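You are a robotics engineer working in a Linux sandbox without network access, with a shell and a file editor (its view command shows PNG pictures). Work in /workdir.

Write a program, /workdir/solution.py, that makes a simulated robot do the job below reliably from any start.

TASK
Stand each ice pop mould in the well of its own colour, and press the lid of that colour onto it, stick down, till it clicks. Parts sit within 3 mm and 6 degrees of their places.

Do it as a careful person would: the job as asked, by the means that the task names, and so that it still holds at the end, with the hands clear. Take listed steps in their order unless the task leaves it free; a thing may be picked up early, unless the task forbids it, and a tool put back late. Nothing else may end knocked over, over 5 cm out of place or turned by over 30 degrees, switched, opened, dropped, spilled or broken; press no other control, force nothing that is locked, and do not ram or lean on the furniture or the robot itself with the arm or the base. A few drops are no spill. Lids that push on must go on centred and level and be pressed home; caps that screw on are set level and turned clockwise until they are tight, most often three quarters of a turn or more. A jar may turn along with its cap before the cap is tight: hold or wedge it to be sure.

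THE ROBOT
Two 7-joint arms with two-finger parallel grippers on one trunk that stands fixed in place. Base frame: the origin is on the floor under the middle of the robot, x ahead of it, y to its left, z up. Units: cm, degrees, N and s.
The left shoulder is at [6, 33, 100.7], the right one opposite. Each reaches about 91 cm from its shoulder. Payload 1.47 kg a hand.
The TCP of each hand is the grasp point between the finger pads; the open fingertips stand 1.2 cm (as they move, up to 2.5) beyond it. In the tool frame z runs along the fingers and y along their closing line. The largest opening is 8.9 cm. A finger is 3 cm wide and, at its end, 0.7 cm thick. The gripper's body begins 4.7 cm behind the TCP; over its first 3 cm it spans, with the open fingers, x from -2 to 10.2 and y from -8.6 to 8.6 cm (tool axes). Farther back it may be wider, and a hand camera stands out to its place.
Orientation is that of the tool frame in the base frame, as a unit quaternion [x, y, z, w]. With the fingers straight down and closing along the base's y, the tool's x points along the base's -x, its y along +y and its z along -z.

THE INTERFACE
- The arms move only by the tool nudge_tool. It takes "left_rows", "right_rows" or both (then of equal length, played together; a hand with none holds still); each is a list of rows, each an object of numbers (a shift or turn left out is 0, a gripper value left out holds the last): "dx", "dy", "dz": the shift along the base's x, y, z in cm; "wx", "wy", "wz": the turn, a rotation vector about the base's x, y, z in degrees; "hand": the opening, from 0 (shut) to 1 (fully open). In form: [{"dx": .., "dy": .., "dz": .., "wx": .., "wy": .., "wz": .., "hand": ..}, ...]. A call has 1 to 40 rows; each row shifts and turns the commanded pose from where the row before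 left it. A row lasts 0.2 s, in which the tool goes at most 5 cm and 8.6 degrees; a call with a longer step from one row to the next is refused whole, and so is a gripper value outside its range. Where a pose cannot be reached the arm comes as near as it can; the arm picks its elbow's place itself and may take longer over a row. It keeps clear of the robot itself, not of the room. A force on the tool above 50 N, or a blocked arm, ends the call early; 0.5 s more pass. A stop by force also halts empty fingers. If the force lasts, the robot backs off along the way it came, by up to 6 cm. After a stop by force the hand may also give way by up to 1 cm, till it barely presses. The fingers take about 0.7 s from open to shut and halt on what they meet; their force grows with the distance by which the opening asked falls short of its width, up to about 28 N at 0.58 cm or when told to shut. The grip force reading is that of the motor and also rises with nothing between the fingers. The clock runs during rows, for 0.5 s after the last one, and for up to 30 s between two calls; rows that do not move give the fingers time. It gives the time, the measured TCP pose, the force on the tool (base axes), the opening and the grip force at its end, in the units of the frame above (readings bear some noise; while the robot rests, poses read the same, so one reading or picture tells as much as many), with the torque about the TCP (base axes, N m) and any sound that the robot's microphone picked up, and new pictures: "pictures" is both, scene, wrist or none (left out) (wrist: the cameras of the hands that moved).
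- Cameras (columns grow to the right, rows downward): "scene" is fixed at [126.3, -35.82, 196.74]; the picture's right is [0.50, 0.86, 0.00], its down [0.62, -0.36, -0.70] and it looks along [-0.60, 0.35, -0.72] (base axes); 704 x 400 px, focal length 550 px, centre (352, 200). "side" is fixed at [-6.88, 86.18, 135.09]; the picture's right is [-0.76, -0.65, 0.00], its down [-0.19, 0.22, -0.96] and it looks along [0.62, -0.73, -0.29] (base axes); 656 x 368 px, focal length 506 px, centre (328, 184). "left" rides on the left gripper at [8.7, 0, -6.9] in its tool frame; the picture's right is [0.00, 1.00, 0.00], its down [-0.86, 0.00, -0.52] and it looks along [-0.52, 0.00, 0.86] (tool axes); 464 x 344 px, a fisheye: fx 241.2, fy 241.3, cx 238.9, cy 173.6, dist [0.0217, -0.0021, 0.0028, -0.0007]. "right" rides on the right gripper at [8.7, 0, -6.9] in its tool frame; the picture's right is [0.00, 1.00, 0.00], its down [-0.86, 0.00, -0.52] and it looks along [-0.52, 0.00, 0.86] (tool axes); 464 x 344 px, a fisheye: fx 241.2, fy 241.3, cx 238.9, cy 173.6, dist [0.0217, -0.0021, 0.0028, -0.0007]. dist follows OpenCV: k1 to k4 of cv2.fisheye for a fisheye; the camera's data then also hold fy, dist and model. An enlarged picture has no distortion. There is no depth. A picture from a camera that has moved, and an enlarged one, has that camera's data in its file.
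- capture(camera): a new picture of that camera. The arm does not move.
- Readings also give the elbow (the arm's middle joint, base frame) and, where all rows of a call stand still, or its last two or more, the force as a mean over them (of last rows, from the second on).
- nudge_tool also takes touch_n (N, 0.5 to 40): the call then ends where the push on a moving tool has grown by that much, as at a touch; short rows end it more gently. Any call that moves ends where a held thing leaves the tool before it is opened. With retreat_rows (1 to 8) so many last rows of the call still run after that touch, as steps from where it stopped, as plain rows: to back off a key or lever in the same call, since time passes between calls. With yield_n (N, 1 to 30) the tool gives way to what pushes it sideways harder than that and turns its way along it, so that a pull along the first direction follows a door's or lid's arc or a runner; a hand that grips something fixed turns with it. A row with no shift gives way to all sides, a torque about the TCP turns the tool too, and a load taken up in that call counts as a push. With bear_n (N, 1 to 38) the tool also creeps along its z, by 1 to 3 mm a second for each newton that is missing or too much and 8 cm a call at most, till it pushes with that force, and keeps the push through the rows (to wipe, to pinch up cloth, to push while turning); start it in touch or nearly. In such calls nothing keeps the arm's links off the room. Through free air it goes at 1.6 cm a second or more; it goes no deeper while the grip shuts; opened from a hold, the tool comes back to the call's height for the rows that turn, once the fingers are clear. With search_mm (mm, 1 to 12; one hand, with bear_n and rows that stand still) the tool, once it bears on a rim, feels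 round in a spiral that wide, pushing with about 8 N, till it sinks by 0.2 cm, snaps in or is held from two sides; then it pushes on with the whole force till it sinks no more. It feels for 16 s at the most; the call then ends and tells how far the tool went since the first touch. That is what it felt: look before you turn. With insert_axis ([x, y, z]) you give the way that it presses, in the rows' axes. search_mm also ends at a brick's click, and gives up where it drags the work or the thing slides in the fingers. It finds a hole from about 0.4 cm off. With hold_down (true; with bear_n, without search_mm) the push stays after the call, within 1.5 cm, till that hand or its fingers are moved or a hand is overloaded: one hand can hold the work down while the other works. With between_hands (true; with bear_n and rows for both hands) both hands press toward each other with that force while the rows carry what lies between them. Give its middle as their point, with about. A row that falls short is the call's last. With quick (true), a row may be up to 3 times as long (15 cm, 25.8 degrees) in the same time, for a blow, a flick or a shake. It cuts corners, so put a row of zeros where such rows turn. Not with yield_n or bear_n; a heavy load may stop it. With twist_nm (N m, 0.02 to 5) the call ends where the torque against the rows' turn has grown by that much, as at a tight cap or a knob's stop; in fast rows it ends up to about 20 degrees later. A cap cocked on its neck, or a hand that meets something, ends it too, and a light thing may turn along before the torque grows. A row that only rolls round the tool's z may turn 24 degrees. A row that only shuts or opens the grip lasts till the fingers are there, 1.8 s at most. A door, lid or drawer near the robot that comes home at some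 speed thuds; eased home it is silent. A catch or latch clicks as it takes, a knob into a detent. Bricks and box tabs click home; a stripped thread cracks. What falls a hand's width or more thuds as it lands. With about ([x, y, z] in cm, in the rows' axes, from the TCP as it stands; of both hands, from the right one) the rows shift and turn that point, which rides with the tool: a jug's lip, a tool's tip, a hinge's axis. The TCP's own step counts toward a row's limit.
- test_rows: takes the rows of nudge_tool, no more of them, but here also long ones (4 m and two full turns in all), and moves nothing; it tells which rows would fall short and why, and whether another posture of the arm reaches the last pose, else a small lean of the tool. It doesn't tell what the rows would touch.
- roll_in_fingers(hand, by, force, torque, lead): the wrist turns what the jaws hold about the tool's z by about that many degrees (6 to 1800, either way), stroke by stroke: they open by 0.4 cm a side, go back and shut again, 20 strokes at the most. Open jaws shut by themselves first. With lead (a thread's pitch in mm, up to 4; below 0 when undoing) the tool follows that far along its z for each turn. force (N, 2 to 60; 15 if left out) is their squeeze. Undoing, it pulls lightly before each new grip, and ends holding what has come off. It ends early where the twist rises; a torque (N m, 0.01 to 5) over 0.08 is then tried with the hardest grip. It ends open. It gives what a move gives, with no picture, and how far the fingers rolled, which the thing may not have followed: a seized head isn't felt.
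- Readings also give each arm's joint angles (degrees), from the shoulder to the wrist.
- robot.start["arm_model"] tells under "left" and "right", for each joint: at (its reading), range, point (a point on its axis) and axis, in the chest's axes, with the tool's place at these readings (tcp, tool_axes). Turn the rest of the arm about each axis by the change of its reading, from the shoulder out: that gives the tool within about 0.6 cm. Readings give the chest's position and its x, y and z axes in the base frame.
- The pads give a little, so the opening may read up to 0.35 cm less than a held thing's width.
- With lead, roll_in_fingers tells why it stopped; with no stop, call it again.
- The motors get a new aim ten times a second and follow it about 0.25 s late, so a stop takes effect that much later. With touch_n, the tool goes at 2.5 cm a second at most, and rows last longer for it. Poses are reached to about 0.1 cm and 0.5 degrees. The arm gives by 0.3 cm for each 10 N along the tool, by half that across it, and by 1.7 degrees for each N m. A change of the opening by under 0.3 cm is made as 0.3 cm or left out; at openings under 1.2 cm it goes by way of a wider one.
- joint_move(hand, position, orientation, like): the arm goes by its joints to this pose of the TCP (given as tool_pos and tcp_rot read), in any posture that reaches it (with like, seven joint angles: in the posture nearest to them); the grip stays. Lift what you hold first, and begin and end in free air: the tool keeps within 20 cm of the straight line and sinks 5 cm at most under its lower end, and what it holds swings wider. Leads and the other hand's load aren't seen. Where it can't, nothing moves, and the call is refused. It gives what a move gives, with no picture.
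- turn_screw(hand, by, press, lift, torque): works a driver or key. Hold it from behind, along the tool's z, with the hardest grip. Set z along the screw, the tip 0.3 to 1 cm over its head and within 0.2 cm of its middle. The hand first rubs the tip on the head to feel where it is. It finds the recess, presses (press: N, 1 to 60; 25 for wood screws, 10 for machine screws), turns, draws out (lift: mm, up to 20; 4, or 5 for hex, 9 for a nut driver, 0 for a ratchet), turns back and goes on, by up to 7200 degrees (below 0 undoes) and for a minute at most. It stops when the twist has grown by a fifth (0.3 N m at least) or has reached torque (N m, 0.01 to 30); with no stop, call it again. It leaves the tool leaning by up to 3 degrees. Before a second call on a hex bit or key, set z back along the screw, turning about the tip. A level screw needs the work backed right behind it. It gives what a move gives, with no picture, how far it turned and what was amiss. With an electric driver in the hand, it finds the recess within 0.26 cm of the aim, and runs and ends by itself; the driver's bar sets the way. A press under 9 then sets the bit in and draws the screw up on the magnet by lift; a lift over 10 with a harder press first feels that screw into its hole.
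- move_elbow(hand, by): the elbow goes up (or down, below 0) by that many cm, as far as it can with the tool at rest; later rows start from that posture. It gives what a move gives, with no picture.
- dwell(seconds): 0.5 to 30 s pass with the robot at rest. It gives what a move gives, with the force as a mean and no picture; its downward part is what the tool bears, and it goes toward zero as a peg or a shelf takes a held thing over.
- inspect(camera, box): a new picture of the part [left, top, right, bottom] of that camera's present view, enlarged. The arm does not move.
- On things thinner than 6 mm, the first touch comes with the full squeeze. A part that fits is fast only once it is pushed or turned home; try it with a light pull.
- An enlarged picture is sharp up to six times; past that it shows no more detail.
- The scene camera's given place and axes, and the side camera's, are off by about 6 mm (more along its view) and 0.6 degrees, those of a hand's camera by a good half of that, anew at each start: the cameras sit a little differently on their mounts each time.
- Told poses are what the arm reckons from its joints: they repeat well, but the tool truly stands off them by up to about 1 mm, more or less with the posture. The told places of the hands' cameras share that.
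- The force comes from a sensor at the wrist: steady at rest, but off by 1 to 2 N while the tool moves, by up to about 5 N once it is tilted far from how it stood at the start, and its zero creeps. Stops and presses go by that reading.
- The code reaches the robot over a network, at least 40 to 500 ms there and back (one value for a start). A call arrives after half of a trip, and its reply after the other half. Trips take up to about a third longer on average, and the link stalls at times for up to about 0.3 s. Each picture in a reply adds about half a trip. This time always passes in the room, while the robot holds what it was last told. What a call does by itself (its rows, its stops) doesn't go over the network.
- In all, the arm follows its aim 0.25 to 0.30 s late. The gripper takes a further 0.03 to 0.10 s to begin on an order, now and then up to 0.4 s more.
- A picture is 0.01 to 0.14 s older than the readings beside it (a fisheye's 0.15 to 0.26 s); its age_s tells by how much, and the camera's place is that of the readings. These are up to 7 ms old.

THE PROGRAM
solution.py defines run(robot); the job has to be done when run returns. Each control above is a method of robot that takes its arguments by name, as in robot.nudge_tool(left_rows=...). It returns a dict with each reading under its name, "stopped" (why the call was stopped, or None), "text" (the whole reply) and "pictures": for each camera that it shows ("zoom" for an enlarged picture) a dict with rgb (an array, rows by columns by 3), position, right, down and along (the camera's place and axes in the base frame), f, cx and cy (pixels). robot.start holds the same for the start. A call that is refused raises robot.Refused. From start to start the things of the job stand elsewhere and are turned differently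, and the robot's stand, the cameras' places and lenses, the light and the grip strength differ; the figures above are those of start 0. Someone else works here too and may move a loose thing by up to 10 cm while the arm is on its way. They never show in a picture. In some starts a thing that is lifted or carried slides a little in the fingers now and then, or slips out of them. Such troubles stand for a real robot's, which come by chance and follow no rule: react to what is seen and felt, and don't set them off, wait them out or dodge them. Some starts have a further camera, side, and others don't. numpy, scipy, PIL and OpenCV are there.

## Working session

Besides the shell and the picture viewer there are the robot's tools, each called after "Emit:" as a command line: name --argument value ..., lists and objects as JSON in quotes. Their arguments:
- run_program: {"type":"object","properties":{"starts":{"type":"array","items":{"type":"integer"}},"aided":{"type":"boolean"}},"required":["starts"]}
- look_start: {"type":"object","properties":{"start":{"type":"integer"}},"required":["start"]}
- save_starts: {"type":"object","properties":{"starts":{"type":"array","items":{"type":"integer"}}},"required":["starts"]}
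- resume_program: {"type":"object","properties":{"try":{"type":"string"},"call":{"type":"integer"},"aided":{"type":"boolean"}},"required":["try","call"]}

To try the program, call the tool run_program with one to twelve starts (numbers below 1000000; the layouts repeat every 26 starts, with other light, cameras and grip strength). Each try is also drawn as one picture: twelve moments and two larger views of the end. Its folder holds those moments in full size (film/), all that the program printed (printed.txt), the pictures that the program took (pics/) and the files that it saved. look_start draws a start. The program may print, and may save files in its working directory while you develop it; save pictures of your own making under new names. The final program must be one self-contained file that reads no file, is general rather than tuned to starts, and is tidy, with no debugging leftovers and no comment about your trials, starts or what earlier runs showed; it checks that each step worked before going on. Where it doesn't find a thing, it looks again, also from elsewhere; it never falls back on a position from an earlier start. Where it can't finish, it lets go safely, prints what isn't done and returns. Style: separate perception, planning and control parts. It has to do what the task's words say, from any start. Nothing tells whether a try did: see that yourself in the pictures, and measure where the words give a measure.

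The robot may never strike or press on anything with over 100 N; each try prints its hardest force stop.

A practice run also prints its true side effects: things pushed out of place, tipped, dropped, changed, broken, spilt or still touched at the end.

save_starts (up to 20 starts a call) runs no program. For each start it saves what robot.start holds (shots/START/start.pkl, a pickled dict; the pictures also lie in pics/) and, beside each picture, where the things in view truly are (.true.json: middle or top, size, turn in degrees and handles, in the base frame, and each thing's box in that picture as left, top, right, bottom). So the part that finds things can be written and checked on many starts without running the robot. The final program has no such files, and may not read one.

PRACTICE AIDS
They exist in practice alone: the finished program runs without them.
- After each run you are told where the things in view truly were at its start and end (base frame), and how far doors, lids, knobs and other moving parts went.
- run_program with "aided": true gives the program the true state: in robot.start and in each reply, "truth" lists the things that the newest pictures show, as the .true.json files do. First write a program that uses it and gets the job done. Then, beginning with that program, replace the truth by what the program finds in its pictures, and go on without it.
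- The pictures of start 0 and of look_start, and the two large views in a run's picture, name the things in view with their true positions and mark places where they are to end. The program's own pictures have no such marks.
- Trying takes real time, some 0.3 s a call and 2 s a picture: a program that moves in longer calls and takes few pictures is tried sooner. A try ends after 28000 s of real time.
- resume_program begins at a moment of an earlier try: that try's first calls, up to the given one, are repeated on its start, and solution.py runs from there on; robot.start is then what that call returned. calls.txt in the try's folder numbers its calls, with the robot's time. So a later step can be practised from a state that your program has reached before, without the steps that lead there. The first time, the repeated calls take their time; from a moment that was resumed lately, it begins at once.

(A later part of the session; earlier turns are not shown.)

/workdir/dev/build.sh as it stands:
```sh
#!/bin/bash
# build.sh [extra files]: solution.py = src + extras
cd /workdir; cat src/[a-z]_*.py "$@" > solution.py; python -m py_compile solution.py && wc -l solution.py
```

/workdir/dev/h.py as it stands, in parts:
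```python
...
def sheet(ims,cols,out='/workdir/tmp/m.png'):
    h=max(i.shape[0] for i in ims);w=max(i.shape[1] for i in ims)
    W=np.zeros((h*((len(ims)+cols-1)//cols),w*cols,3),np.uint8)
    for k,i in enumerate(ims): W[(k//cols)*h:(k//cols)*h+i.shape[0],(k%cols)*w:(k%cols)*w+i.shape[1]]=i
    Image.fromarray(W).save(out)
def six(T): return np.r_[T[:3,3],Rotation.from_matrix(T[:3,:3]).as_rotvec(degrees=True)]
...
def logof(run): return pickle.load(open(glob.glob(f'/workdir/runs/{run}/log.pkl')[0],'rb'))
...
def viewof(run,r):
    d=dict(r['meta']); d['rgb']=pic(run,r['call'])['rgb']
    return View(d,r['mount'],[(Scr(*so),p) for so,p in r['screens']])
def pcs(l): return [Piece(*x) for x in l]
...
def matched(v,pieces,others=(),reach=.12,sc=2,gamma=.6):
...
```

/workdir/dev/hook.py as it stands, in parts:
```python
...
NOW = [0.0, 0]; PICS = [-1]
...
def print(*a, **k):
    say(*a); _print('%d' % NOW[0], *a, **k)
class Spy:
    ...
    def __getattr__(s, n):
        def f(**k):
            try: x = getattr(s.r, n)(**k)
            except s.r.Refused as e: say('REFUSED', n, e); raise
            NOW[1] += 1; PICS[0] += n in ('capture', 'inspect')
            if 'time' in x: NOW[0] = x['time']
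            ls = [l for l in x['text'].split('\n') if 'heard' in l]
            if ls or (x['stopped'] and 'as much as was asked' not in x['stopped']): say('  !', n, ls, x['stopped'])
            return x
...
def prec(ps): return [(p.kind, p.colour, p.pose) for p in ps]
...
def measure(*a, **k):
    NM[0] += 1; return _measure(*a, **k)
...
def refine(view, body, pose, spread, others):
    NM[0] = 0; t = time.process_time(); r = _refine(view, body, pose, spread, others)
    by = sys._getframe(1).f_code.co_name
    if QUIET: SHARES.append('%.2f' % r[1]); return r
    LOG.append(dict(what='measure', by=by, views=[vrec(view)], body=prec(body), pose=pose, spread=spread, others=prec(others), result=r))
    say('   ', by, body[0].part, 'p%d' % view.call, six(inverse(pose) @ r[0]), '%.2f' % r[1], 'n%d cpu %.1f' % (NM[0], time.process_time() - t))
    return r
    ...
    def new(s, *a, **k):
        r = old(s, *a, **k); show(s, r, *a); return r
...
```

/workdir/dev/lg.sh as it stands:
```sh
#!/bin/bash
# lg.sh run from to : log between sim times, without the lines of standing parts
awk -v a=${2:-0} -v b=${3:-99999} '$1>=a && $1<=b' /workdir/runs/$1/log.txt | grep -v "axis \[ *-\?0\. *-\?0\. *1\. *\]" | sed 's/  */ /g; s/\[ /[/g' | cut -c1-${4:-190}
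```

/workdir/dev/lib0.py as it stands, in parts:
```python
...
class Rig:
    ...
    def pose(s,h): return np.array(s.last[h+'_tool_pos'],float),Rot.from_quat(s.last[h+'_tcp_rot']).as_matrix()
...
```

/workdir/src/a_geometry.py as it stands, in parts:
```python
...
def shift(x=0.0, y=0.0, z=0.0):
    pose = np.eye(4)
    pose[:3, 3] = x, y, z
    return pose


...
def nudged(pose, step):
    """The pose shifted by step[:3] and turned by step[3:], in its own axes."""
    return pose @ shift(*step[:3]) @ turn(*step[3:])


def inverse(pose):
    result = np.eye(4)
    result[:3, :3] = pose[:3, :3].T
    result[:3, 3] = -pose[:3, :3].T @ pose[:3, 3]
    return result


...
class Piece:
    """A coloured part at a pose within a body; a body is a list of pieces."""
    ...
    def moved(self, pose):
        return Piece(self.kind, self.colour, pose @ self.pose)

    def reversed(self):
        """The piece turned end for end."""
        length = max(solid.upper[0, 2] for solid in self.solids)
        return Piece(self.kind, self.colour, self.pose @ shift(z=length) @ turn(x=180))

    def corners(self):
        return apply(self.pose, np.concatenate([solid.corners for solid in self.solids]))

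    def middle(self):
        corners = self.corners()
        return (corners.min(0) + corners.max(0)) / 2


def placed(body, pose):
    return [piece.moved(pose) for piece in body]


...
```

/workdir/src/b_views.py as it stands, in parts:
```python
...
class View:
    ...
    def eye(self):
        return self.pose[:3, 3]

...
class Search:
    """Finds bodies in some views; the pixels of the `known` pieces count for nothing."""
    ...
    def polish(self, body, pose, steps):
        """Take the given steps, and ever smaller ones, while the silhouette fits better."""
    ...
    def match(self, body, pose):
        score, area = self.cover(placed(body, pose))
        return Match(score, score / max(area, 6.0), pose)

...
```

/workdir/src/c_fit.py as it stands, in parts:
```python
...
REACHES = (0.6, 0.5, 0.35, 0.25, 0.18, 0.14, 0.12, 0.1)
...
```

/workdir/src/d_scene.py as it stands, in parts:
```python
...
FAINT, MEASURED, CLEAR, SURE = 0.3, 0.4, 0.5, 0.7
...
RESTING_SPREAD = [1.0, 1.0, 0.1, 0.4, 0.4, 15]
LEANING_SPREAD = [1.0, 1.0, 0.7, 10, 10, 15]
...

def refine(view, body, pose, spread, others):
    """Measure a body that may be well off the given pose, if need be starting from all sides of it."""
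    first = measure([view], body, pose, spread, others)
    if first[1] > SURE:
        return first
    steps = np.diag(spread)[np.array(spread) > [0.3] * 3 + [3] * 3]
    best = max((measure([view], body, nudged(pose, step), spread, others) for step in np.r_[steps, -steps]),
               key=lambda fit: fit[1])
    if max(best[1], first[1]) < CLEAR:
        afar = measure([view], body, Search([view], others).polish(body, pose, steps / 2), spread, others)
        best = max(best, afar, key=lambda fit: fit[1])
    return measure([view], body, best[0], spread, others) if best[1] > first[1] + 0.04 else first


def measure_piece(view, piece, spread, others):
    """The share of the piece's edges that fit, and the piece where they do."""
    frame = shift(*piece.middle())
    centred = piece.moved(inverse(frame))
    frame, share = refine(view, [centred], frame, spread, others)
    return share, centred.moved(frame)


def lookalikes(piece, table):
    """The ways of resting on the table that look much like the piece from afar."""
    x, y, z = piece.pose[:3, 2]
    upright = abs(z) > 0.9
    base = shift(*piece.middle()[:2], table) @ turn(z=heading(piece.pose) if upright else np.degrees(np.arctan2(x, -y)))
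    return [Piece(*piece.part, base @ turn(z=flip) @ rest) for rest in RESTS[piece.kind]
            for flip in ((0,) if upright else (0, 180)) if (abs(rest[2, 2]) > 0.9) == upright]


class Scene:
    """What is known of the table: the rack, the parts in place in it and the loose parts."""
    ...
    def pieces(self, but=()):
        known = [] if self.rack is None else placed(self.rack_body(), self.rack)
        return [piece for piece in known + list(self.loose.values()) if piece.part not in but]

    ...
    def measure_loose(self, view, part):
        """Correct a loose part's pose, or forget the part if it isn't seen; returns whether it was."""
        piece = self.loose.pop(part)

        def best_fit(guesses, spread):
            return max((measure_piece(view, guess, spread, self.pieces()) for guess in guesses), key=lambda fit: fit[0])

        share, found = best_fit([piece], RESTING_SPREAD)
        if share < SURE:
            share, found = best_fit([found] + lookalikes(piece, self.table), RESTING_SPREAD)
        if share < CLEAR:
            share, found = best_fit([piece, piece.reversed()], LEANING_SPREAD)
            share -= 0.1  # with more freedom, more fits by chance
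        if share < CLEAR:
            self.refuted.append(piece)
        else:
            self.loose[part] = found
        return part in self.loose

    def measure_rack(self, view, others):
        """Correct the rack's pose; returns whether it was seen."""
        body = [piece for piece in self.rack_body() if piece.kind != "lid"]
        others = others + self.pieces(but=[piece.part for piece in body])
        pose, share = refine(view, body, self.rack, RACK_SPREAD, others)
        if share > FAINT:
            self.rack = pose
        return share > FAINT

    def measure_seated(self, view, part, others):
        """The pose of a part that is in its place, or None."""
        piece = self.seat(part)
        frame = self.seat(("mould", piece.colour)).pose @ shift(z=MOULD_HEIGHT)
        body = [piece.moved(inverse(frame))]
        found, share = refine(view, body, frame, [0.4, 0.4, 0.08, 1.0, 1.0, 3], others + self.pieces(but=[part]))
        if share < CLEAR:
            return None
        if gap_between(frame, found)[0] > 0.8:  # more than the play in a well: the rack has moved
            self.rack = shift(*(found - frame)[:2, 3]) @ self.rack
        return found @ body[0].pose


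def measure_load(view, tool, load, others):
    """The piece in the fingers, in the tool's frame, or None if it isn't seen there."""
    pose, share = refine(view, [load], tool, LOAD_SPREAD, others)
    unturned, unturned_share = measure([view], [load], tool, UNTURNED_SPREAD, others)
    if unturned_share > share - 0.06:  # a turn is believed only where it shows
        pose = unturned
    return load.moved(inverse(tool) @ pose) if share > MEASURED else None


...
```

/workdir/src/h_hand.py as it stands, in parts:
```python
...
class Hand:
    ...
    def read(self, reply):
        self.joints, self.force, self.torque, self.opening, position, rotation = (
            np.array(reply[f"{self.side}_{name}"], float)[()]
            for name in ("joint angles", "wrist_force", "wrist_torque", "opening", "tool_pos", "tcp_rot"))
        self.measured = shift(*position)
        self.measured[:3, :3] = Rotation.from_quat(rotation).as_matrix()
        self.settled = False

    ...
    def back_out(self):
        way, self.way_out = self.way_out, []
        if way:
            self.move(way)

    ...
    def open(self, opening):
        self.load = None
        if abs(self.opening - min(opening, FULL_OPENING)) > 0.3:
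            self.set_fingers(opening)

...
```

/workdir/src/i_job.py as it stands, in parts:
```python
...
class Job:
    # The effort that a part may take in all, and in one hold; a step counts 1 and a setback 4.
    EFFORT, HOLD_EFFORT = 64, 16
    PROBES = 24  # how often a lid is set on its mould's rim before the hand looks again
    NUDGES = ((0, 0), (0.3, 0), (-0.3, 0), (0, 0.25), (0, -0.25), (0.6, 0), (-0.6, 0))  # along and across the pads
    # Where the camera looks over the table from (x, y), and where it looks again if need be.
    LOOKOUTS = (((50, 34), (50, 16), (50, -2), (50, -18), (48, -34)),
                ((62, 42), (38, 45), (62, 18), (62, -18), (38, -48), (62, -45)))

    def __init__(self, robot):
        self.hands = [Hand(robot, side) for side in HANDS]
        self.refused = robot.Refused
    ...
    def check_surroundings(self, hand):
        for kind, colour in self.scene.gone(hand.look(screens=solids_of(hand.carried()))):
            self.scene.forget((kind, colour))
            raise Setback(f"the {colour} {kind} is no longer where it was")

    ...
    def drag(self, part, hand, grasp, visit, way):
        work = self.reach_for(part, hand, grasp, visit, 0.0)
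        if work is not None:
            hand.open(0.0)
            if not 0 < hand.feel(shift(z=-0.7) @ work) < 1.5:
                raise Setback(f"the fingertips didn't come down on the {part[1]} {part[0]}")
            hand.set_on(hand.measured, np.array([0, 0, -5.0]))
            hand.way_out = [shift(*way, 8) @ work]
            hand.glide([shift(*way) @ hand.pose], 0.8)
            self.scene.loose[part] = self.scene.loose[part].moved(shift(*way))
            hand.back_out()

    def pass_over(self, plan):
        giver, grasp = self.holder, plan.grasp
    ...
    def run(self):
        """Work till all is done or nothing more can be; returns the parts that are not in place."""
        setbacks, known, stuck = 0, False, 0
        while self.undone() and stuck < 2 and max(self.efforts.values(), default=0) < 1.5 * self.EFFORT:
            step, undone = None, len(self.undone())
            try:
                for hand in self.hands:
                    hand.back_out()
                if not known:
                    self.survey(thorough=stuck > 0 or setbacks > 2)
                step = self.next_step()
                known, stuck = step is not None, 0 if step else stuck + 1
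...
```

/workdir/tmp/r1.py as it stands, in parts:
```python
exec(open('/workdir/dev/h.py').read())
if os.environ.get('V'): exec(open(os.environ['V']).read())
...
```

```bash
cd /workdir && cat > tmp/r2.py <<'E'
exec(open('/workdir/dev/h.py').read())
ims=[]
for run in ['021_start%d'%k for k in (53,58,59,60,61)]:
    for r in logof(run):
        if r['what']=='loose':
            old=pcs(r['old'])[0]; new=r['new'] and pcs(r['new'])[0]
            if new and new.pose[2,2]>.99 and old.kind=='mould': continue
            v=viewof(run,r['views'][0]); O=pcs(r['others'])
            p=new or measure_piece(v,old,RESTING_SPREAD,O)[1]
            sh=measure([v],[p],np.eye(4),[.01]*6,O,REACHES[-2:])[1]
            m=Search([v],O).match([p],np.eye(4))
            print(run[-2:],r['views'][0]['call'],old.part,'OK' if new else 'rej','edge %.2f sil %.2f'%(sh,m.share),'axis z %.2f'%p.pose[2,2])
            if not new or sh<.6 and len(ims)<16:
                im=matched(v,[p],O,sc=340/v.size[0]); cv2.putText(im,'%s:%d %.2f %.2f %s'%(run[-2:],r['views'][0]['call'],sh,m.share,'OK' if new else 'rej'),(4,16),0,.55,(255,255,255),2); ims.append(im)
sheet(ims,4)
E
time OMP_NUM_THREADS=1 python tmp/r2.py
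```

```text
53 37 ('mould', 'green') OK edge 0.61 sil 0.99 axis z 0.03
53 45 ('lid', 'blue') OK edge 0.74 sil 0.95 axis z 1.00
53 52 ('lid', 'green') OK edge 0.75 sil 0.98 axis z 1.00
53 59 ('lid', 'blue') OK edge 0.71 sil 0.98 axis z 1.00
53 61 ('lid', 'blue') OK edge 0.77 sil 0.99 axis z 1.00
53 69 ('lid', 'green') OK edge 0.72 sil 0.98 axis z 1.00
58 30 ('mould', 'green') OK edge 0.77 sil 0.98 axis z 0.03
58 32 ('mould', 'green') OK edge 0.70 sil 0.85 axis z 0.04
58 40 ('mould', 'yellow') OK edge 0.71 sil 0.97 axis z 0.04
58 42 ('mould', 'yellow') OK edge 0.70 sil 0.97 axis z 0.05
58 50 ('lid', 'green') OK edge 0.75 sil 0.89 axis z 1.00
58 57 ('lid', 'yellow') OK edge 0.90 sil 0.42 axis z 1.00
58 64 ('lid', 'green') OK edge 0.86 sil 0.71 axis z 1.00
58 72 ('lid', 'yellow') OK edge 0.78 sil 0.99 axis z 1.00
59 30 ('mould', 'pink') OK edge 0.82 sil 0.98 axis z 0.04
59 32 ('mould', 'pink') OK edge 0.78 sil 0.98 axis z 0.03
59 40 ('mould', 'green') OK edge 0.82 sil 0.97 axis z 0.03
59 42 ('lid', 'pink') OK edge 0.73 sil 0.96 axis z 1.00
59 49 ('lid', 'pink') rej edge 0.13 sil 0.61 axis z 1.00
59 56 ('lid', 'pink') OK edge 0.72 sil 1.00 axis z 0.21
59 58 ('lid', 'pink') OK edge 0.71 sil 1.00 axis z 0.21
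59 66 ('mould', 'green') OK edge 0.56 sil 0.81 axis z 0.03
59 68 ('mould', 'green') OK edge 0.82 sil 0.97 axis z 0.03
59 70 ('mould', 'green') OK edge 0.56 sil 0.81 axis z 0.03
59 72 ('mould', 'green') OK edge 0.83 sil 0.97 axis z 0.03
59 74 ('mould', 'green') OK edge 0.50 sil 0.84 axis z 0.03
59 76 ('mould', 'green') OK edge 0.79 sil 0.98 axis z 0.03
59 78 ('mould', 'green') OK edge 0.56 sil 0.82 axis z 0.04
59 80 ('mould', 'green') OK edge 0.80 sil 0.97 axis z 0.03
59 82 ('mould', 'green') OK edge 0.56 sil 0.81 axis z 0.03
59 84 ('mould', 'green') OK edge 0.81 sil 0.97 axis z 0.03
59 86 ('mould', 'green') OK edge 0.56 sil 0.81 axis z 0.03
59 88 ('mould', 'green') OK edge 0.84 sil 0.97 axis z 0.03
59 90 ('mould', 'green') OK edge 0.56 sil 0.81 axis z 0.04
59 92 ('mould', 'green') OK edge 0.82 sil 0.97 axis z 0.03
59 94 ('mould', 'green') OK edge 0.52 sil 0.36 axis z 0.04
59 96 ('mould', 'green') OK edge 0.49 sil 0.58 axis z 0.04
59 102 ('mould', 'green') OK edge 0.73 sil 0.79 axis z 0.03
59 104 ('mould', 'green') OK edge 0.77 sil 0.97 axis z 0.03
59 106 ('mould', 'green') OK edge 0.69 sil 0.98 axis z 0.04
59 113 ('mould', 'green') OK edge 0.84 sil 0.98 axis z 0.04
59 120 ('mould', 'green') OK edge 0.59 sil 0.92 axis z 0.03
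59 133 ('mould', 'green') OK edge 0.54 sil 0.45 axis z 0.03
59 135 ('mould', 'green') OK edge 0.73 sil 0.99 axis z 0.03
59 137 ('mould', 'green') OK edge 0.55 sil 0.80 axis z 0.03
59 139 ('mould', 'green') OK edge 0.78 sil 0.93 axis z 0.03
59 141 ('mould', 'green') OK edge 0.83 sil 0.97 axis z 0.03
59 154 ('mould', 'green') OK edge 0.53 sil 0.80 axis z 0.03
59 156 ('mould', 'green') OK edge 0.83 sil 0.93 axis z 0.03
59 158 ('mould', 'green') OK edge 0.72 sil 0.99 axis z 0.03
59 172 ('lid', 'green') OK edge 0.70 sil 0.95 axis z 1.00
59 179 ('lid', 'green') OK edge 0.83 sil 0.75 axis z 1.00
60 23 ('mould', 'yellow') OK edge 0.66 sil 0.99 axis z 0.04
60 25 ('mould', 'yellow') OK edge 0.71 sil 0.99 axis z 0.04
60 32 ('mould', 'green') OK edge 0.72 sil 0.97 axis z 0.04
60 39 ('mould', 'yellow') OK edge 0.89 sil 0.74 axis z 0.04
60 47 ('lid', 'green') OK edge 0.78 sil 0.92 axis z 1.00
60 54 ('lid', 'green') OK edge 0.71 sil 0.93 axis z 0.23
60 62 ('lid', 'green') rej edge 0.00 sil -0.10 axis z 0.22
60 75 ('lid', 'yellow') OK edge 0.85 sil 0.96 axis z 1.00
60 88 ('lid', 'green') OK edge 0.83 sil 0.68 axis z 0.23
60 96 ('lid', 'yellow') OK edge 0.73 sil 0.98 axis z 1.00
61 30 ('mould', 'green') OK edge 0.81 sil 1.00 axis z 0.04
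61 32 ('mould', 'green') OK edge 0.74 sil 1.00 axis z 0.04
61 40 ('lid', 'green') OK edge 0.70 sil 0.95 axis z 1.00
61 47 ('lid', 'green') OK edge 0.66 sil 0.98 axis z 0.23
61 54 ('lid', 'green') rej edge 0.16 sil 0.95 axis z 1.00
61 67 ('lid', 'green') OK edge 0.69 sil 0.98 axis z 0.45
61 80 ('lid', 'green') OK edge 0.75 sil 0.88 axis z 0.20
61 88 ('mould', 'pink') OK edge 0.85 sil 0.96 axis z 0.04
61 121 ('mould', 'pink') OK edge 0.83 sil 0.95 axis z 0.04
61 129 ('lid', 'pink') OK edge 0.58 sil 0.94 axis z 1.00
61 136 ('lid', 'pink') OK edge 0.78 sil 0.89 axis z 1.00
real	0m7.504s
user	0m7.031s
sys	0m0.171s
```

View /workdir/tmp/m.png

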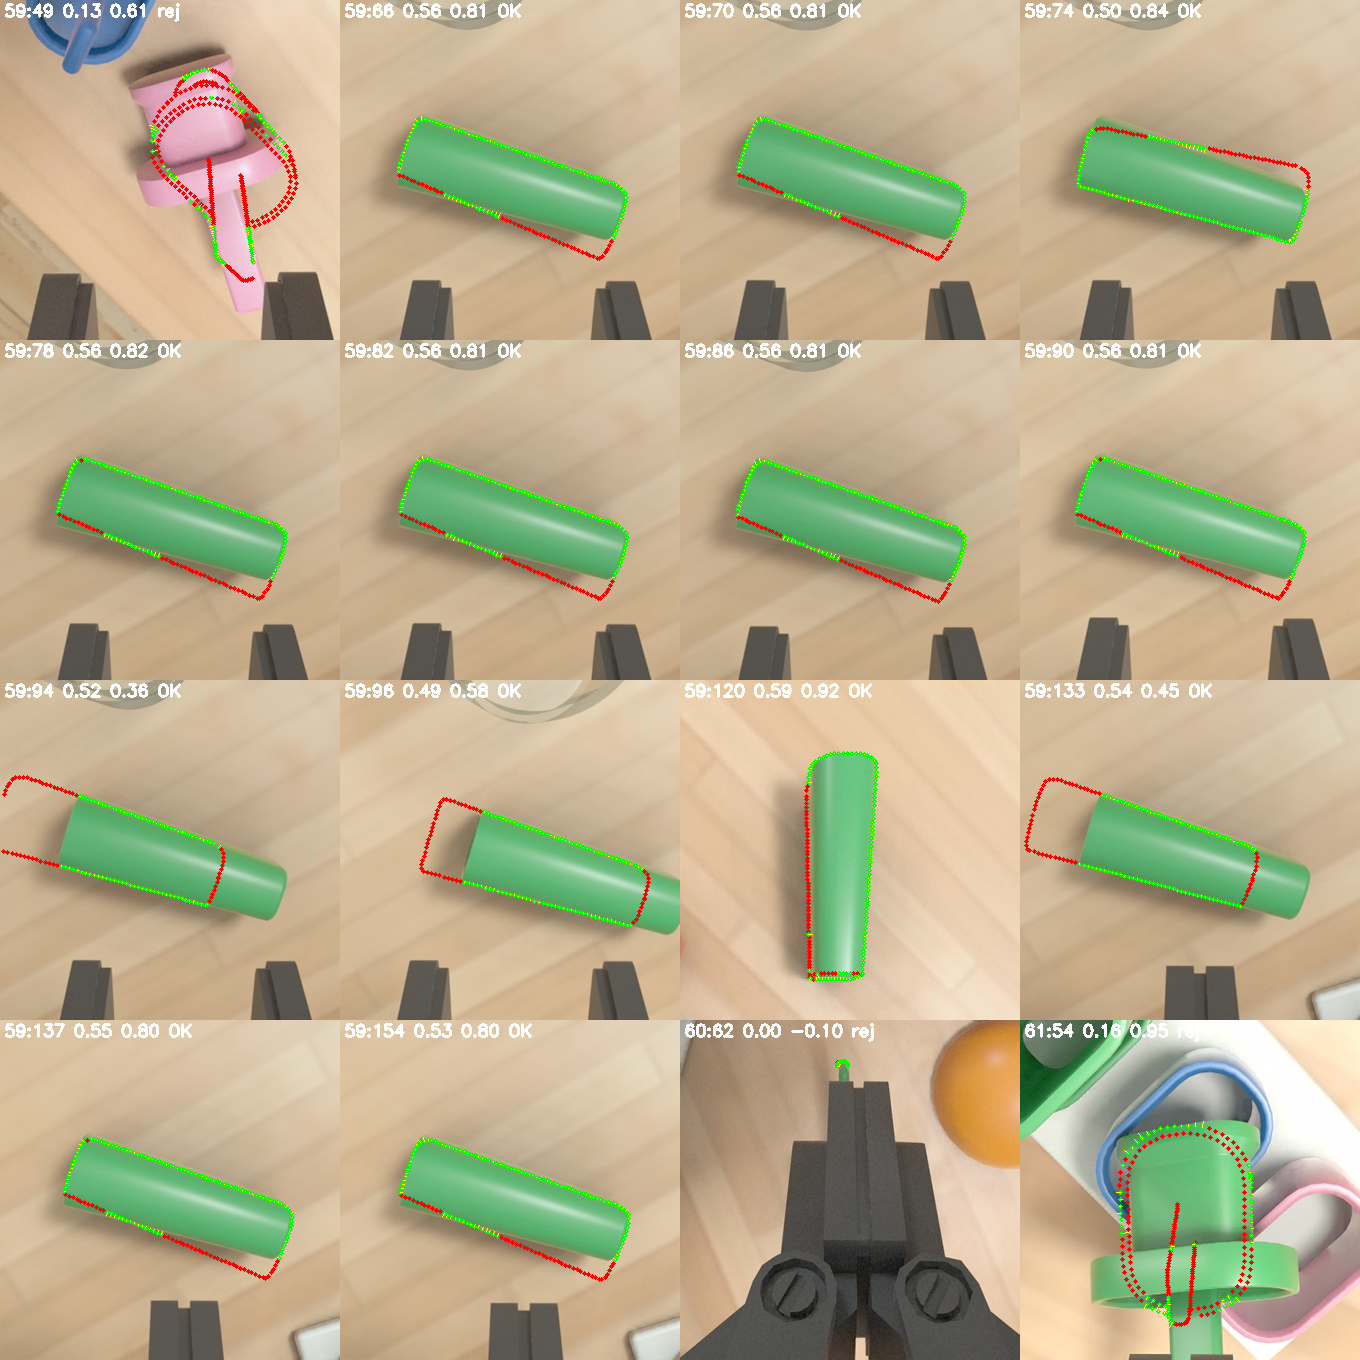

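```bash
cd /workdir && cat > tmp/r3.py <<'E'
exec(open('/workdir/dev/h.py').read())
run='021_start59'; R={r['views'][0]['call']:r for r in logof(run) if r['what']=='loose'}
ims=[]
for k in (68,70,72,94):
    r=R[k]; v=viewof(run,r['views'][0]); old=pcs(r['old'])[0]; new=pcs(r['new'])[0]
    print(k,'eye',v.eye,'old',old.middle(),old.pose[:3,0],old.pose[:3,2],'new',new.middle(),new.pose[:3,0],new.pose[:3,2])
    for p in (old,new): ims.append(matched(v,[p],[],sc=340/v.size[0]))
    for g in [old]+lookalikes(old,90.0):
        s,f=measure_piece(v,g,RESTING_SPREAD,[]); print('    %.2f sil %.2f'%(s,Search([v]).match([f],np.eye(4)).share),f.middle(),f.pose[:3,0],f.pose[:3,2])
sheet(ims,4)
E
time OMP_NUM_THREADS=1 python tmp/r3.py
```

```text
68 eye [ 74.6    8.05 116.16] old [74.25  7.75 92.27] [0.03 0.02 1.  ] [-0.78 -0.63  0.03] new [74.6   7.78 92.34] [-0.03 -0.02  1.  ] [0.73 0.68 0.03]
    0.58 sil 0.85 [74.39  7.54 92.28] [0.03 0.02 1.  ] [-0.78 -0.63  0.03]
    0.39 sil 0.22 [73.63  7.93 91.39] [ 0.63 -0.78  0.  ] [-0.78 -0.63  0.03]
    0.40 sil 0.21 [73.74  8.08 91.39] [-0.68  0.73 -0.  ] [0.73 0.68 0.03]
    0.59 sil 0.85 [74.39  7.55 92.3 ] [0.03 0.02 1.  ] [-0.78 -0.63  0.03]
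    0.83 sil 0.97 [74.6   7.78 92.33] [-0.03 -0.02  1.  ] [0.73 0.68 0.03]
70 eye [ 77.75   6.31 118.06] old [74.6   7.78 92.34] [-0.03 -0.02  1.  ] [0.73 0.68 0.03] new [74.24  7.75 92.26] [0.03 0.02 1.  ] [-0.78 -0.63  0.03]
    0.54 sil 0.39 [76.24  9.52 92.25] [-0.02 -0.03  1.  ] [0.73 0.68 0.04]
    0.40 sil 0.27 [75.11  7.55 91.39] [-0.67  0.74  0.  ] [0.74 0.67 0.03]
    0.41 sil 0.24 [73.38  8.2  91.39] [ 0.63 -0.78  0.  ] [-0.78 -0.63  0.03]
    0.43 sil 0.93 [74.52  7.93 92.29] [-0.02 -0.02  1.  ] [0.72 0.7  0.03]
    0.57 sil 0.81 [74.24  7.75 92.25] [0.03 0.02 1.  ] [-0.78 -0.63  0.03]
72 eye [ 74.56   8.03 116.13] old [74.24  7.75 92.26] [0.03 0.02 1.  ] [-0.78 -0.63  0.03] new [74.59  7.76 92.36] [-0.03 -0.02  1.  ] [0.73 0.68 0.03]
    0.57 sil 0.85 [74.38  7.52 92.29] [0.03 0.02 1.  ] [-0.78 -0.63  0.03]
    0.39 sil 0.22 [73.62  7.89 91.39] [ 0.63 -0.78  0.  ] [-0.78 -0.63  0.03]
    0.40 sil 0.22 [73.73  8.05 91.39] [-0.68  0.73 -0.  ] [0.73 0.68 0.03]
    0.58 sil 0.85 [74.38  7.52 92.31] [0.03 0.02 1.  ] [-0.78 -0.63  0.03]
    0.83 sil 0.97 [74.6   7.76 92.34] [-0.03 -0.02  1.  ] [0.73 0.68 0.03]
94 eye [ 77.74   6.1  117.91] old [74.59  7.78 92.35] [-0.03 -0.02  1.  ] [0.73 0.68 0.03] new [76.33  9.66 92.28] [-0.02 -0.03  1.  ] [0.74 0.67 0.04]
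    0.44 sil 0.93 [74.5   7.91 92.32] [-0.02 -0.03  1.  ] [0.72 0.7  0.03]
    0.41 sil 0.27 [75.07  7.57 91.39] [-0.68  0.74  0.  ] [0.74 0.67 0.03]
    0.39 sil 0.24 [73.34  8.22 91.39] [ 0.63 -0.78  0.  ] [-0.78 -0.63  0.03]
    0.53 sil 0.37 [76.3   9.64 92.23] [-0.02 -0.03  1.  ] [0.74 0.68 0.04]
    0.56 sil 0.80 [74.19  7.77 92.25] [0.03 0.02 1.  ] [-0.78 -0.63  0.04]
real	0m5.990s
user	0m5.923s
sys	0m0.064s
```

View /workdir/tmp/m.png

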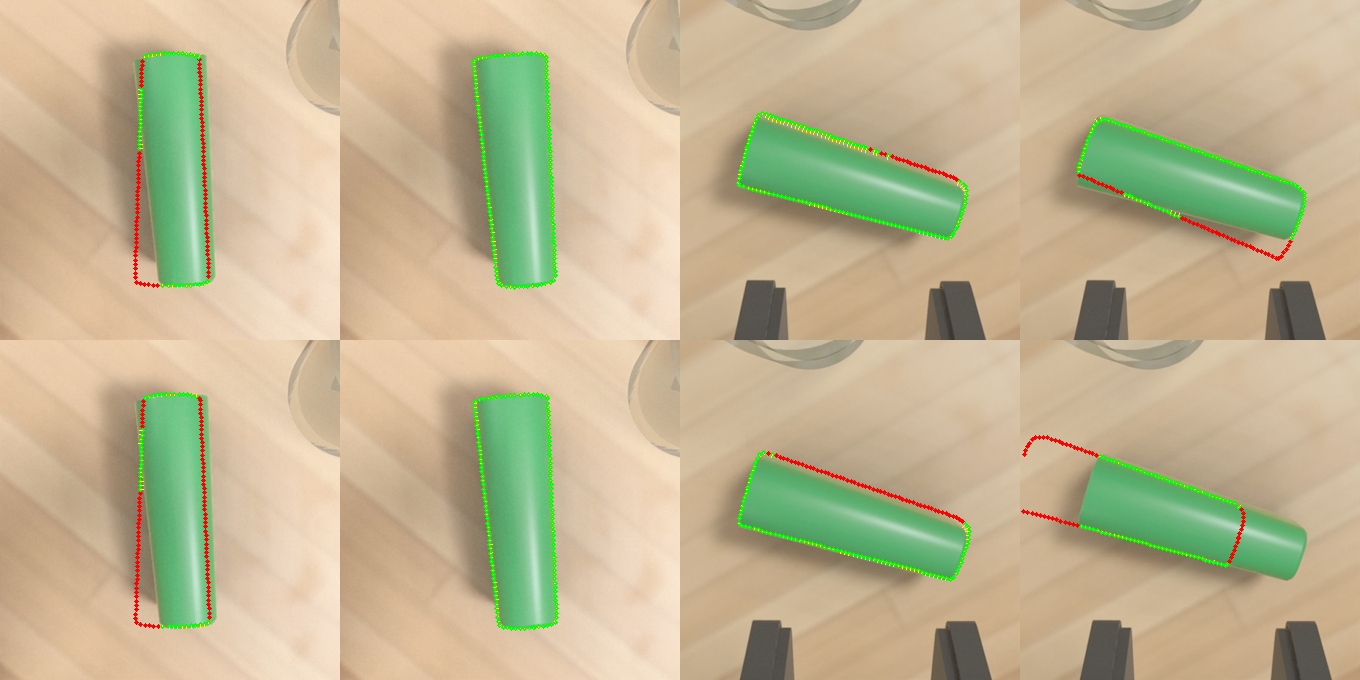

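```bash
cd /workdir && python - <<'E'
import re
p='src/d_scene.py'; s=open(p).read()
old=s[s.index("def refine("):s.index("def lookalikes(")]
new='''Fit = namedtuple("Fit", "pose share cover")  # with the shares of its edges and of its silhouette that fit


def merit(fit):
    return fit.share + 1.5 * fit.cover


def refine(view, body, pose, spread, others):
    """Measure a body that may be well off the given pose, if need be starting from all sides of it."""
    search = Search([view], others)

    def fit_from(start):
        found, share = measure([view], body, start, spread, others)
        return Fit(found, share, search.match(body, found).share)

    first = fit_from(pose)
    if first.share > SURE:
        return first
    steps = np.diag(spread)[np.array(spread) > [0.3] * 3 + [3] * 3]
    best = max([first] + [fit_from(nudged(pose, step)) for step in np.r_[steps, -steps]], key=merit)
    if best.share < CLEAR:
        best = max(best, fit_from(search.polish(body, pose, steps / 2)), key=merit)
    return fit_from(best.pose) if merit(best) > merit(first) + 0.04 else first


def measure_piece(view, piece, spread, others):
    """The fit of a piece that may have shifted and turned about its middle."""
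    frame = shift(*piece.middle())
    centred = piece.moved(inverse(frame))
    fit = refine(view, [centred], frame, spread, others)
    return fit._replace(pose=fit.pose @ centred.pose)


'''
s=s.replace(old,new)
old=s[s.index("        piece = self.loose.pop(part)\n"):s.index("    def measure_rack(")]
new='''        piece = self.loose.pop(part)

        def fits(guesses, spread):
            return [measure_piece(view, guess, spread, self.pieces()) for guess in guesses]

        best, = fits([piece], RESTING_SPREAD)
        if best.share < SURE:
            best = max([best] + fits(lookalikes(piece, self.table), RESTING_SPREAD), key=merit)
        if not convinces(best):
            best = max(fits([piece, piece.reversed()], LEANING_SPREAD), key=merit)
            best = best._replace(share=best.share - 0.1)  # with more freedom, more fits by chance
        if convinces(best):
            self.loose[part] = Piece(*part, best.pose)
        else:
            self.refuted.append(piece)
        return part in self.loose

'''
s=s.replace(old,new)
s=s.replace('''    return fit.share + 1.5 * fit.cover

''','''    return fit.share + 1.5 * fit.cover


def convinces(fit):
    return fit.share > SURE or fit.share > CLEAR and fit.cover > 0.6 or fit.share > MEASURED and fit.cover > 0.9

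''')
s=s.replace("pose, share = refine(view, body, self.rack,","pose, share, _ = refine(view, body, self.rack,")
s=s.replace("found, share = refine(view, body, frame, [0.4","found, share, _ = refine(view, body, frame, [0.4")
s=s.replace("pose, share = refine(view, [load]","pose, share, _ = refine(view, [load]")
open(p,'w').write(s)
E
cat > tmp/r4.py <<'E'
exec(open('/workdir/dev/h.py').read())
if os.environ.get('V'): exec(open(os.environ['V']).read())
ims=[]
for run in ['021_start%d'%k for k in (53,58,59,60,61)]:
    for r in logof(run):
        if r['what']=='loose':
            old=pcs(r['old'])[0]; was=r['new'] and pcs(r['new'])[0]
            v=viewof(run,r['views'][0]); sc=Scene(); sc.loose={p.part:p for p in pcs(r['others'])+[old]}
            t=time.process_time(); sc.measure_loose(v,old.part); new=sc.loose.get(old.part); t=time.process_time()-t
            d=np.abs(new.corners().mean(0)-was.corners().mean(0)).max()+np.abs(new.pose[:3,2]-was.pose[:3,2]).max() if new and was else -1
            if (new is None)!=(was is None) or d>.1:
                print(run[-2:],r['views'][0]['call'],old.part,bool(was),bool(new),'%.2f'%d,new and (new.middle(),new.pose[:3,2]),'cpu %.1f'%t)
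                if new and len(ims)<16:
                    im=matched(v,[new],[],sc=340/v.size[0]); cv2.putText(im,'%s:%d'%(run[-2:],r['views'][0]['call']),(4,16),0,.55,(255,255,255),2); ims.append(im)
sheet(ims,4)
E
cat > tmp/r5.py <<'E'
exec(open('/workdir/dev/h.py').read())
if os.environ.get('V'): exec(open(os.environ['V']).read())
n=Counter()
for run in sorted(glob.glob('/workdir/runs/020_*')+glob.glob('/workdir/runs/021_*')):
    run=os.path.basename(run)
    try: L=logof(run)
    except Exception: continue
    for r in L:
        if r['what']=='measure' and r['result'][1]<.72:
            v=viewof(run,r['views'][0]); B=pcs(r['body']); O=pcs(r['others'])
            f=refine(v,B,r['pose'],r['spread'],O); n[r['by']]+=1
            d=max(np.abs(p.moved(f.pose).corners()-p.moved(r['result'][0]).corners()).max() for p in B)
            if d>.15 or f.share<r['result'][1]-.08: print(run[-2:],r['views'][0]['call'],r['by'],B[0].part,'d %.2f share %.2f -> %.2f cover %.2f'%(d,r['result'][1],f.share,f.cover),six(inverse(r['pose'])@r['result'][0]),six(inverse(r['pose'])@f.pose),flush=True)
print(n)
E
export OMP_NUM_THREADS=1; (python tmp/r5.py > tmp/r5.out 2>&1 &) ; time python tmp/r4.py; sleep 100; cat tmp/r5.out
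```

```text
59 66 ('mould', 'green') True True 1.58 (array([74.53,  7.91, 92.29]), array([0.71, 0.7 , 0.03])) cpu 1.8
59 70 ('mould', 'green') True True 1.58 (array([74.52,  7.92, 92.32]), array([0.72, 0.7 , 0.03])) cpu 1.7
59 74 ('mould', 'green') True True 1.54 (array([74.54,  7.9 , 92.32]), array([0.72, 0.7 , 0.03])) cpu 1.7
59 78 ('mould', 'green') True True 1.58 (array([74.5 ,  7.94, 92.3 ]), array([0.72, 0.7 , 0.03])) cpu 1.7
59 82 ('mould', 'green') True True 1.58 (array([74.52,  7.89, 92.28]), array([0.72, 0.7 , 0.03])) cpu 1.7
59 86 ('mould', 'green') True True 1.58 (array([74.5 ,  7.94, 92.29]), array([0.71, 0.7 , 0.03])) cpu 1.6
59 90 ('mould', 'green') True True 1.59 (array([74.52,  7.91, 92.29]), array([0.71, 0.7 , 0.03])) cpu 1.7
59 94 ('mould', 'green') True True 1.86 (array([74.5 ,  7.91, 92.32]), array([0.72, 0.7 , 0.03])) cpu 1.6
59 96 ('mould', 'green') True True 2.77 (array([74.23,  7.74, 92.3 ]), array([-0.78, -0.63,  0.03])) cpu 1.8
59 102 ('mould', 'green') True True 1.19 (array([70.01, -0.  , 92.04]), array([0.73, 0.68, 0.04])) cpu 1.7
59 133 ('mould', 'green') True True 1.54 (array([69.98, -0.03, 92.21]), array([0.72, 0.69, 0.03])) cpu 1.6
59 137 ('mould', 'green') True True 1.61 (array([69.96,  0.  , 92.17]), array([0.72, 0.69, 0.03])) cpu 1.6
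59 154 ('mould', 'green') True True 1.57 (array([69.88, -0.1 , 92.29]), array([0.71, 0.7 , 0.03])) cpu 1.6
59 158 ('mould', 'green') True True 0.11 (array([70.17,  0.01, 92.13]), array([0.73, 0.68, 0.03])) cpu 1.7
61 32 ('mould', 'green') True True 0.10 (array([58.09, 38.99, 91.04]), array([0.73, 0.69, 0.04])) cpu 1.6
18 46 measure_load ('mould', 'blue') d 4.16 share 0.45 -> 0.28 cover 0.89 [-0.21  0.04  0.94 -0.74 26.59 -0.93] [-0.28 -0.01 -0.33 -0.86 -8.24  0.07]
18 54 measure_loose ('mould', 'blue') d 1.03 share 0.64 -> 0.70 cover 0.99 [ 0.45 -0.05 -0.33  3.39 30.67 -1.08] [ 0.58 -0.07 -0.49  0.09 41.62 -1.58]
18 144 measure_load ('lid', 'blue') d 0.72 share 0.67 -> 0.65 cover 0.94 [-0.01  0.04  0.03  0.32 -0.16  0.7 ] [ 0.12  0.04  0.1   0.31 -5.15  0.44]
19 47 measure_load ('mould', 'yellow') d 2.19 share 0.49 -> 0.50 cover 0.88 [-0.02  0.01  0.01 -0.28 -0.68 -0.38] [ -0.63   0.08   0.34   1.23 -13.92  -3.25]
42 78 measure_load ('lid', 'yellow') d 0.45 share 0.70 -> 0.67 cover 0.93 [ 0.01 -0.03 -0.02 -0.2  -0.43  0.13] [ 0.09 -0.05  0.04 -0.4  -3.55 -0.26]
53 72 measure_load ('lid', 'green') d 0.80 share 0.63 -> 0.65 cover 0.91 [ 0.02 -0.01  0.13  0.42  0.16 -1.55] [ 0.18 -0.02  0.23  0.52 -5.87 -0.43]
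53 74 has_slid ('lid', 'green') d 0.34 share 0.63 -> 0.56 cover 0.92 [-0.01  0.01  0.02  0.43 -0.11  0.88] [ 0.07  0.01  0.05  0.27 -2.67  0.73]
real	1m40.866s
user	1m39.818s
sys	0m0.235s
```

```bash
cd /workdir && pkill -f r5.py; python - <<'E'
p='src/d_scene.py'; s=open(p).read()
old=s[s.index("    best = max([first] + [fit_from(nudged"):s.index("def measure_piece(")]
new='''    fits = [first] + [fit_from(nudged(pose, step)) for step in np.r_[steps, -steps]]
    if max(fit.share for fit in fits) < CLEAR:
        fits.append(fit_from(search.polish(body, pose, steps / 2)))
    least = max(fit.cover for fit in fits) - 0.2
    best = max((fit for fit in fits if fit.cover > least), key=lambda fit: fit.share)
    return fit_from(best.pose) if best.share > first.share + 0.04 or first.cover < least else first


'''
s=s.replace(old,new)
open(p,'w').write(s)
E
export OMP_NUM_THREADS=1; (python tmp/r5.py > tmp/r5.out 2>&1 &) ; time python tmp/r4.py; sleep 60; cat tmp/r5.out
```

```text
59 66 ('mould', 'green') True True 1.58 (array([74.53,  7.91, 92.29]), array([0.71, 0.7 , 0.03])) cpu 1.9
59 70 ('mould', 'green') True True 1.58 (array([74.52,  7.92, 92.32]), array([0.72, 0.7 , 0.03])) cpu 1.9
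59 74 ('mould', 'green') True True 1.54 (array([74.54,  7.9 , 92.32]), array([0.72, 0.7 , 0.03])) cpu 1.7
59 78 ('mould', 'green') True True 1.58 (array([74.5 ,  7.94, 92.3 ]), array([0.72, 0.7 , 0.03])) cpu 1.8
59 82 ('mould', 'green') True True 1.58 (array([74.52,  7.89, 92.28]), array([0.72, 0.7 , 0.03])) cpu 1.7
59 86 ('mould', 'green') True True 1.58 (array([74.5 ,  7.94, 92.29]), array([0.71, 0.7 , 0.03])) cpu 1.6
59 90 ('mould', 'green') True True 1.59 (array([74.52,  7.91, 92.29]), array([0.71, 0.7 , 0.03])) cpu 1.7
59 94 ('mould', 'green') True True 1.86 (array([74.5 ,  7.91, 92.32]), array([0.72, 0.7 , 0.03])) cpu 1.8
59 96 ('mould', 'green') True True 2.77 (array([74.23,  7.74, 92.3 ]), array([-0.78, -0.63,  0.03])) cpu 1.9
59 102 ('mould', 'green') True True 0.24 (array([71.44,  1.28, 92.23]), array([0.74, 0.68, 0.03])) cpu 1.9
59 133 ('mould', 'green') True True 1.54 (array([69.98, -0.03, 92.21]), array([0.72, 0.69, 0.03])) cpu 1.8
59 137 ('mould', 'green') True True 1.61 (array([69.96,  0.  , 92.17]), array([0.72, 0.69, 0.03])) cpu 1.8
59 154 ('mould', 'green') True True 1.57 (array([69.88, -0.1 , 92.29]), array([0.71, 0.7 , 0.03])) cpu 1.7
59 158 ('mould', 'green') True True 0.11 (array([70.17,  0.01, 92.13]), array([0.73, 0.68, 0.03])) cpu 1.8
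61 32 ('mould', 'green') True True 0.10 (array([58.09, 38.99, 91.04]), array([0.73, 0.69, 0.04])) cpu 1.7
18 46 measure_load ('mould', 'blue') d 4.16 share 0.45 -> 0.28 cover 0.89 [-0.21  0.04  0.94 -0.74 26.59 -0.93] [-0.28 -0.01 -0.33 -0.86 -8.24  0.07]
real	1m45.751s
user	1m44.749s
sys	0m0.172s
```

```bash
cd /workdir && cat > tmp/r6.py <<'E'
exec(open('/workdir/dev/h.py').read())
ims=[]
r=[r for r in logof('020_start18') if r['what']=='measure' and r['views'][0]['call']==46][0]
v=viewof('020_start18',r['views'][0]); B=pcs(r['body']); O=pcs(r['others'])
f=refine(v,B,r['pose'],r['spread'],O)
for P in (r['pose'],r['result'][0],f.pose):
    ims.append(matched(v,placed(B,P),O,sc=400/v.size[0])); print(Search([v],O).match(B,P).share)
R={r['views'][0]['call']:r for r in logof('021_start59') if r['what']=='loose'}
for k in (96,102,104):
    r=R[k]; v=viewof('021_start59',r['views'][0]); old=pcs(r['old'])[0]; sc=Scene(); sc.loose={old.part:old}; sc.measure_loose(v,old.part)
    ims.append(matched(v,[sc.loose[old.part]],[],sc=400/v.size[0]))
sheet(ims,3)
E
OMP_NUM_THREADS=1 python tmp/r6.py; cat tmp/r5.out; dev/lg.sh 020_start18 195 260 | head -20
```

```text
0.8668164844982692
0.309639383966567
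0.8861297307607789
18 46 measure_load ('mould', 'blue') d 4.16 share 0.45 -> 0.28 cover 0.89 [-0.21  0.04  0.94 -0.74 26.59 -0.93] [-0.28 -0.01 -0.33 -0.86 -8.24  0.07]
 198.1 c97 parts: missing [('lid', 'red')] seated [('mould', 'pink')] cpu 12.4
 220.7 c103 parts: missing [] seated [('mould', 'pink')] cpu 18.5
 220.7 c103 PLAN ('mould', 'blue') Handover 1.22 4.56 [-0. -0. -1.] [56.74 -2.9 113.98] [0.14 -0.31 -0.94] [31. 17. 0. 73. 11. 74. -35.] cpu 1.1
 248.5 c106 measure_load ('mould', 'blue') p44 [-2.89 -0. -1.85 -0.86 15.06 -0.35] 0.37 n9 cpu 0.5
 248.5 c108 measure_load ('mould', 'blue') p46 [-0.21 0.04 0.94 -0.74 26.59 -0.93] 0.45 n8 cpu 0.4
 248.5 c108 load [-0.21 0.04 0.94 -0.74 26.59 -0.93]
 248.5 c108 PLAN ('mould', 'blue') Visit 0.11 [54.75 0.73 97.76] [0.03 -0.56 0.83] [0.08 -0.83 -0.56] [54.75 0.73 108.74] [19. 3. 0. 110. 63. 58. -99.] cpu 0.9
 257.4 c112 measure_load ('mould', 'blue') p48 [1.83 -0.04 0.09 -0.4 -17.95 0.31] 0.44 n9 cpu 0.4
 257.4 c112 load [1.83 -0.04 0.09 -0.4 -17.95 0.31]
 257.4 c113 measure_rack ('well', 'pink') p49 [-0.07 0.12 -0.01 -0. 0. -0.3 ] 0.55 n5 cpu 0.6
 257.4 c113 PLAN ('mould', 'blue') Visit relay 0.18 [52.42 23.36 93.37] [0.97 -0.01 -0.24] [-0.24 0.02 -0.97] [52.42 23.36 105.37] [11. 11. 0. 87. 2. 96. 10.] cpu 2.8
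```

View /workdir/tmp/m.png

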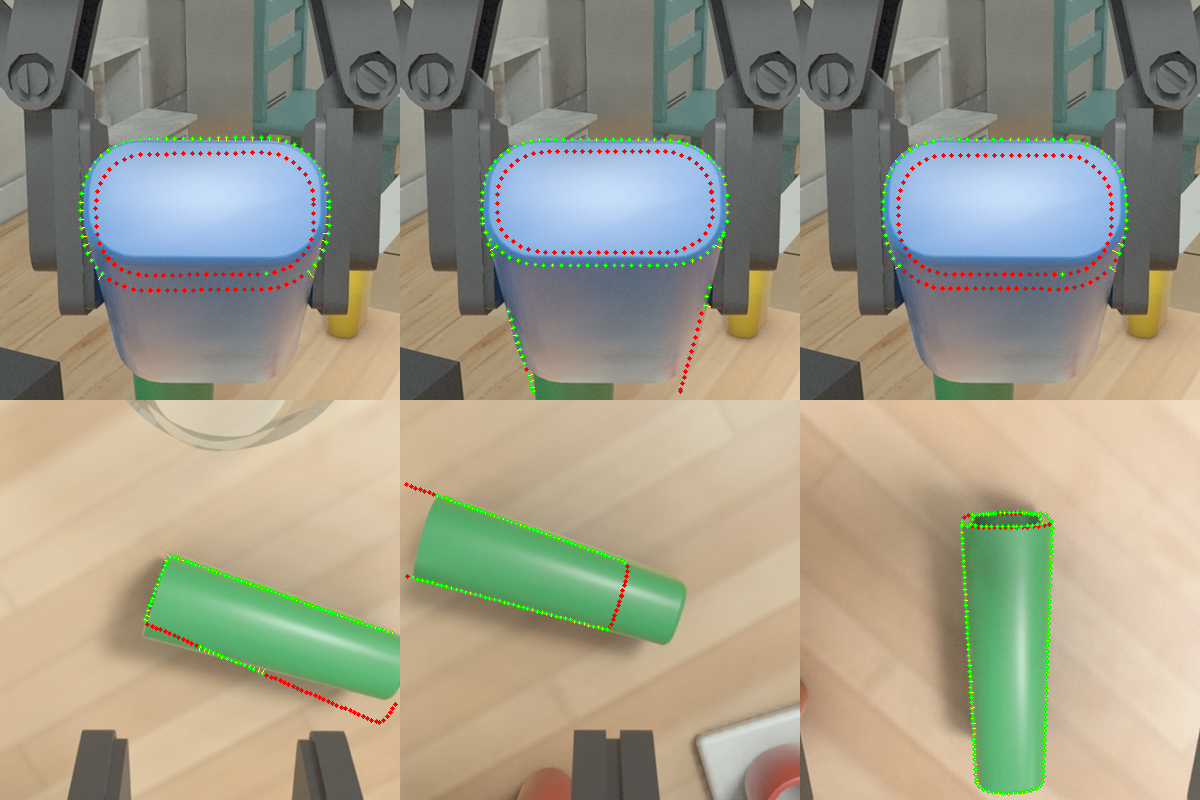

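```bash
cd /workdir && python - <<'E'
p='src/i_job.py'; s=open(p).read()
s=s.replace('''            self.scene.loose[part] = self.scene.loose[part].moved(shift(*way))
            hand.back_out()
''','''            self.scene.loose[part] = self.scene.loose[part].moved(shift(*way))
            hand.back_out()
            self.check_surroundings(hand)
''')
s=s.replace('''    # The effort that a part may take in all, and in one hold; a step counts 1 and a setback 4.
    EFFORT, HOLD_EFFORT = 64, 16
''','''    # The effort that the job may take, one part, and one hold of a part; a step counts 1 and a setback 4.
    JOB_EFFORT, EFFORT, HOLD_EFFORT = 200, 64, 16
''')
s=s.replace("and max(self.efforts.values(), default=0) < 1.5 * self.EFFORT:","and sum(self.efforts.values()) < self.JOB_EFFORT:")
open(p,'w').write(s)
p='dev/hook.py'; s=open(p).read()
s=s.replace("if QUIET: SHARES.append('%.2f' % r[1]); return r","if QUIET: SHARES.append('%.2f/%.2f' % r[1:]); return r")
s=s.replace("others=prec(others), result=r))","others=prec(others), result=tuple(r)))")
s=s.replace("""        def f(**k):
            try:""","""        def f(**k):
            if NOW[0] > 2600: raise RuntimeError('dev cap on time')
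            try:""")
open(p,'w').write(s)
E
grep -n "JOB_EFFORT" src/i_job.py; dev/build.sh dev/hook.py; mkdir -p bak/src08 && cp src/*.py bak/src08/; OMP_NUM_THREADS=1 timeout 200 python dev/dry.py tmp/layouts.pkl 3 | tail -5
```

```text
9:    JOB_EFFORT, EFFORT, HOLD_EFFORT = 200, 64, 16
351:        while self.undone() and stuck < 2 and sum(self.efforts.values()) < self.JOB_EFFORT:
2113 solution.py
3 True over front: <0 0.04 <4 0.25 mean 6.6  56s [56.  7.] -9 mp: Ls15 15(0.3) | mb: Ls15 15(0.8) | mg: Ls15 15(0.7) | my: Ls0 0(0.7) | mr: Le0 0(0.5) | lp: Rs0~>s~~~ 15(0.8) | lb: Rs0~>s~ 15(1.3) | lg: Rs28~>s~ 0(1.6) | ly: Rs15~~>s~ 0(1.4) | lr: Rs15~>s~ 0(1.2)
```

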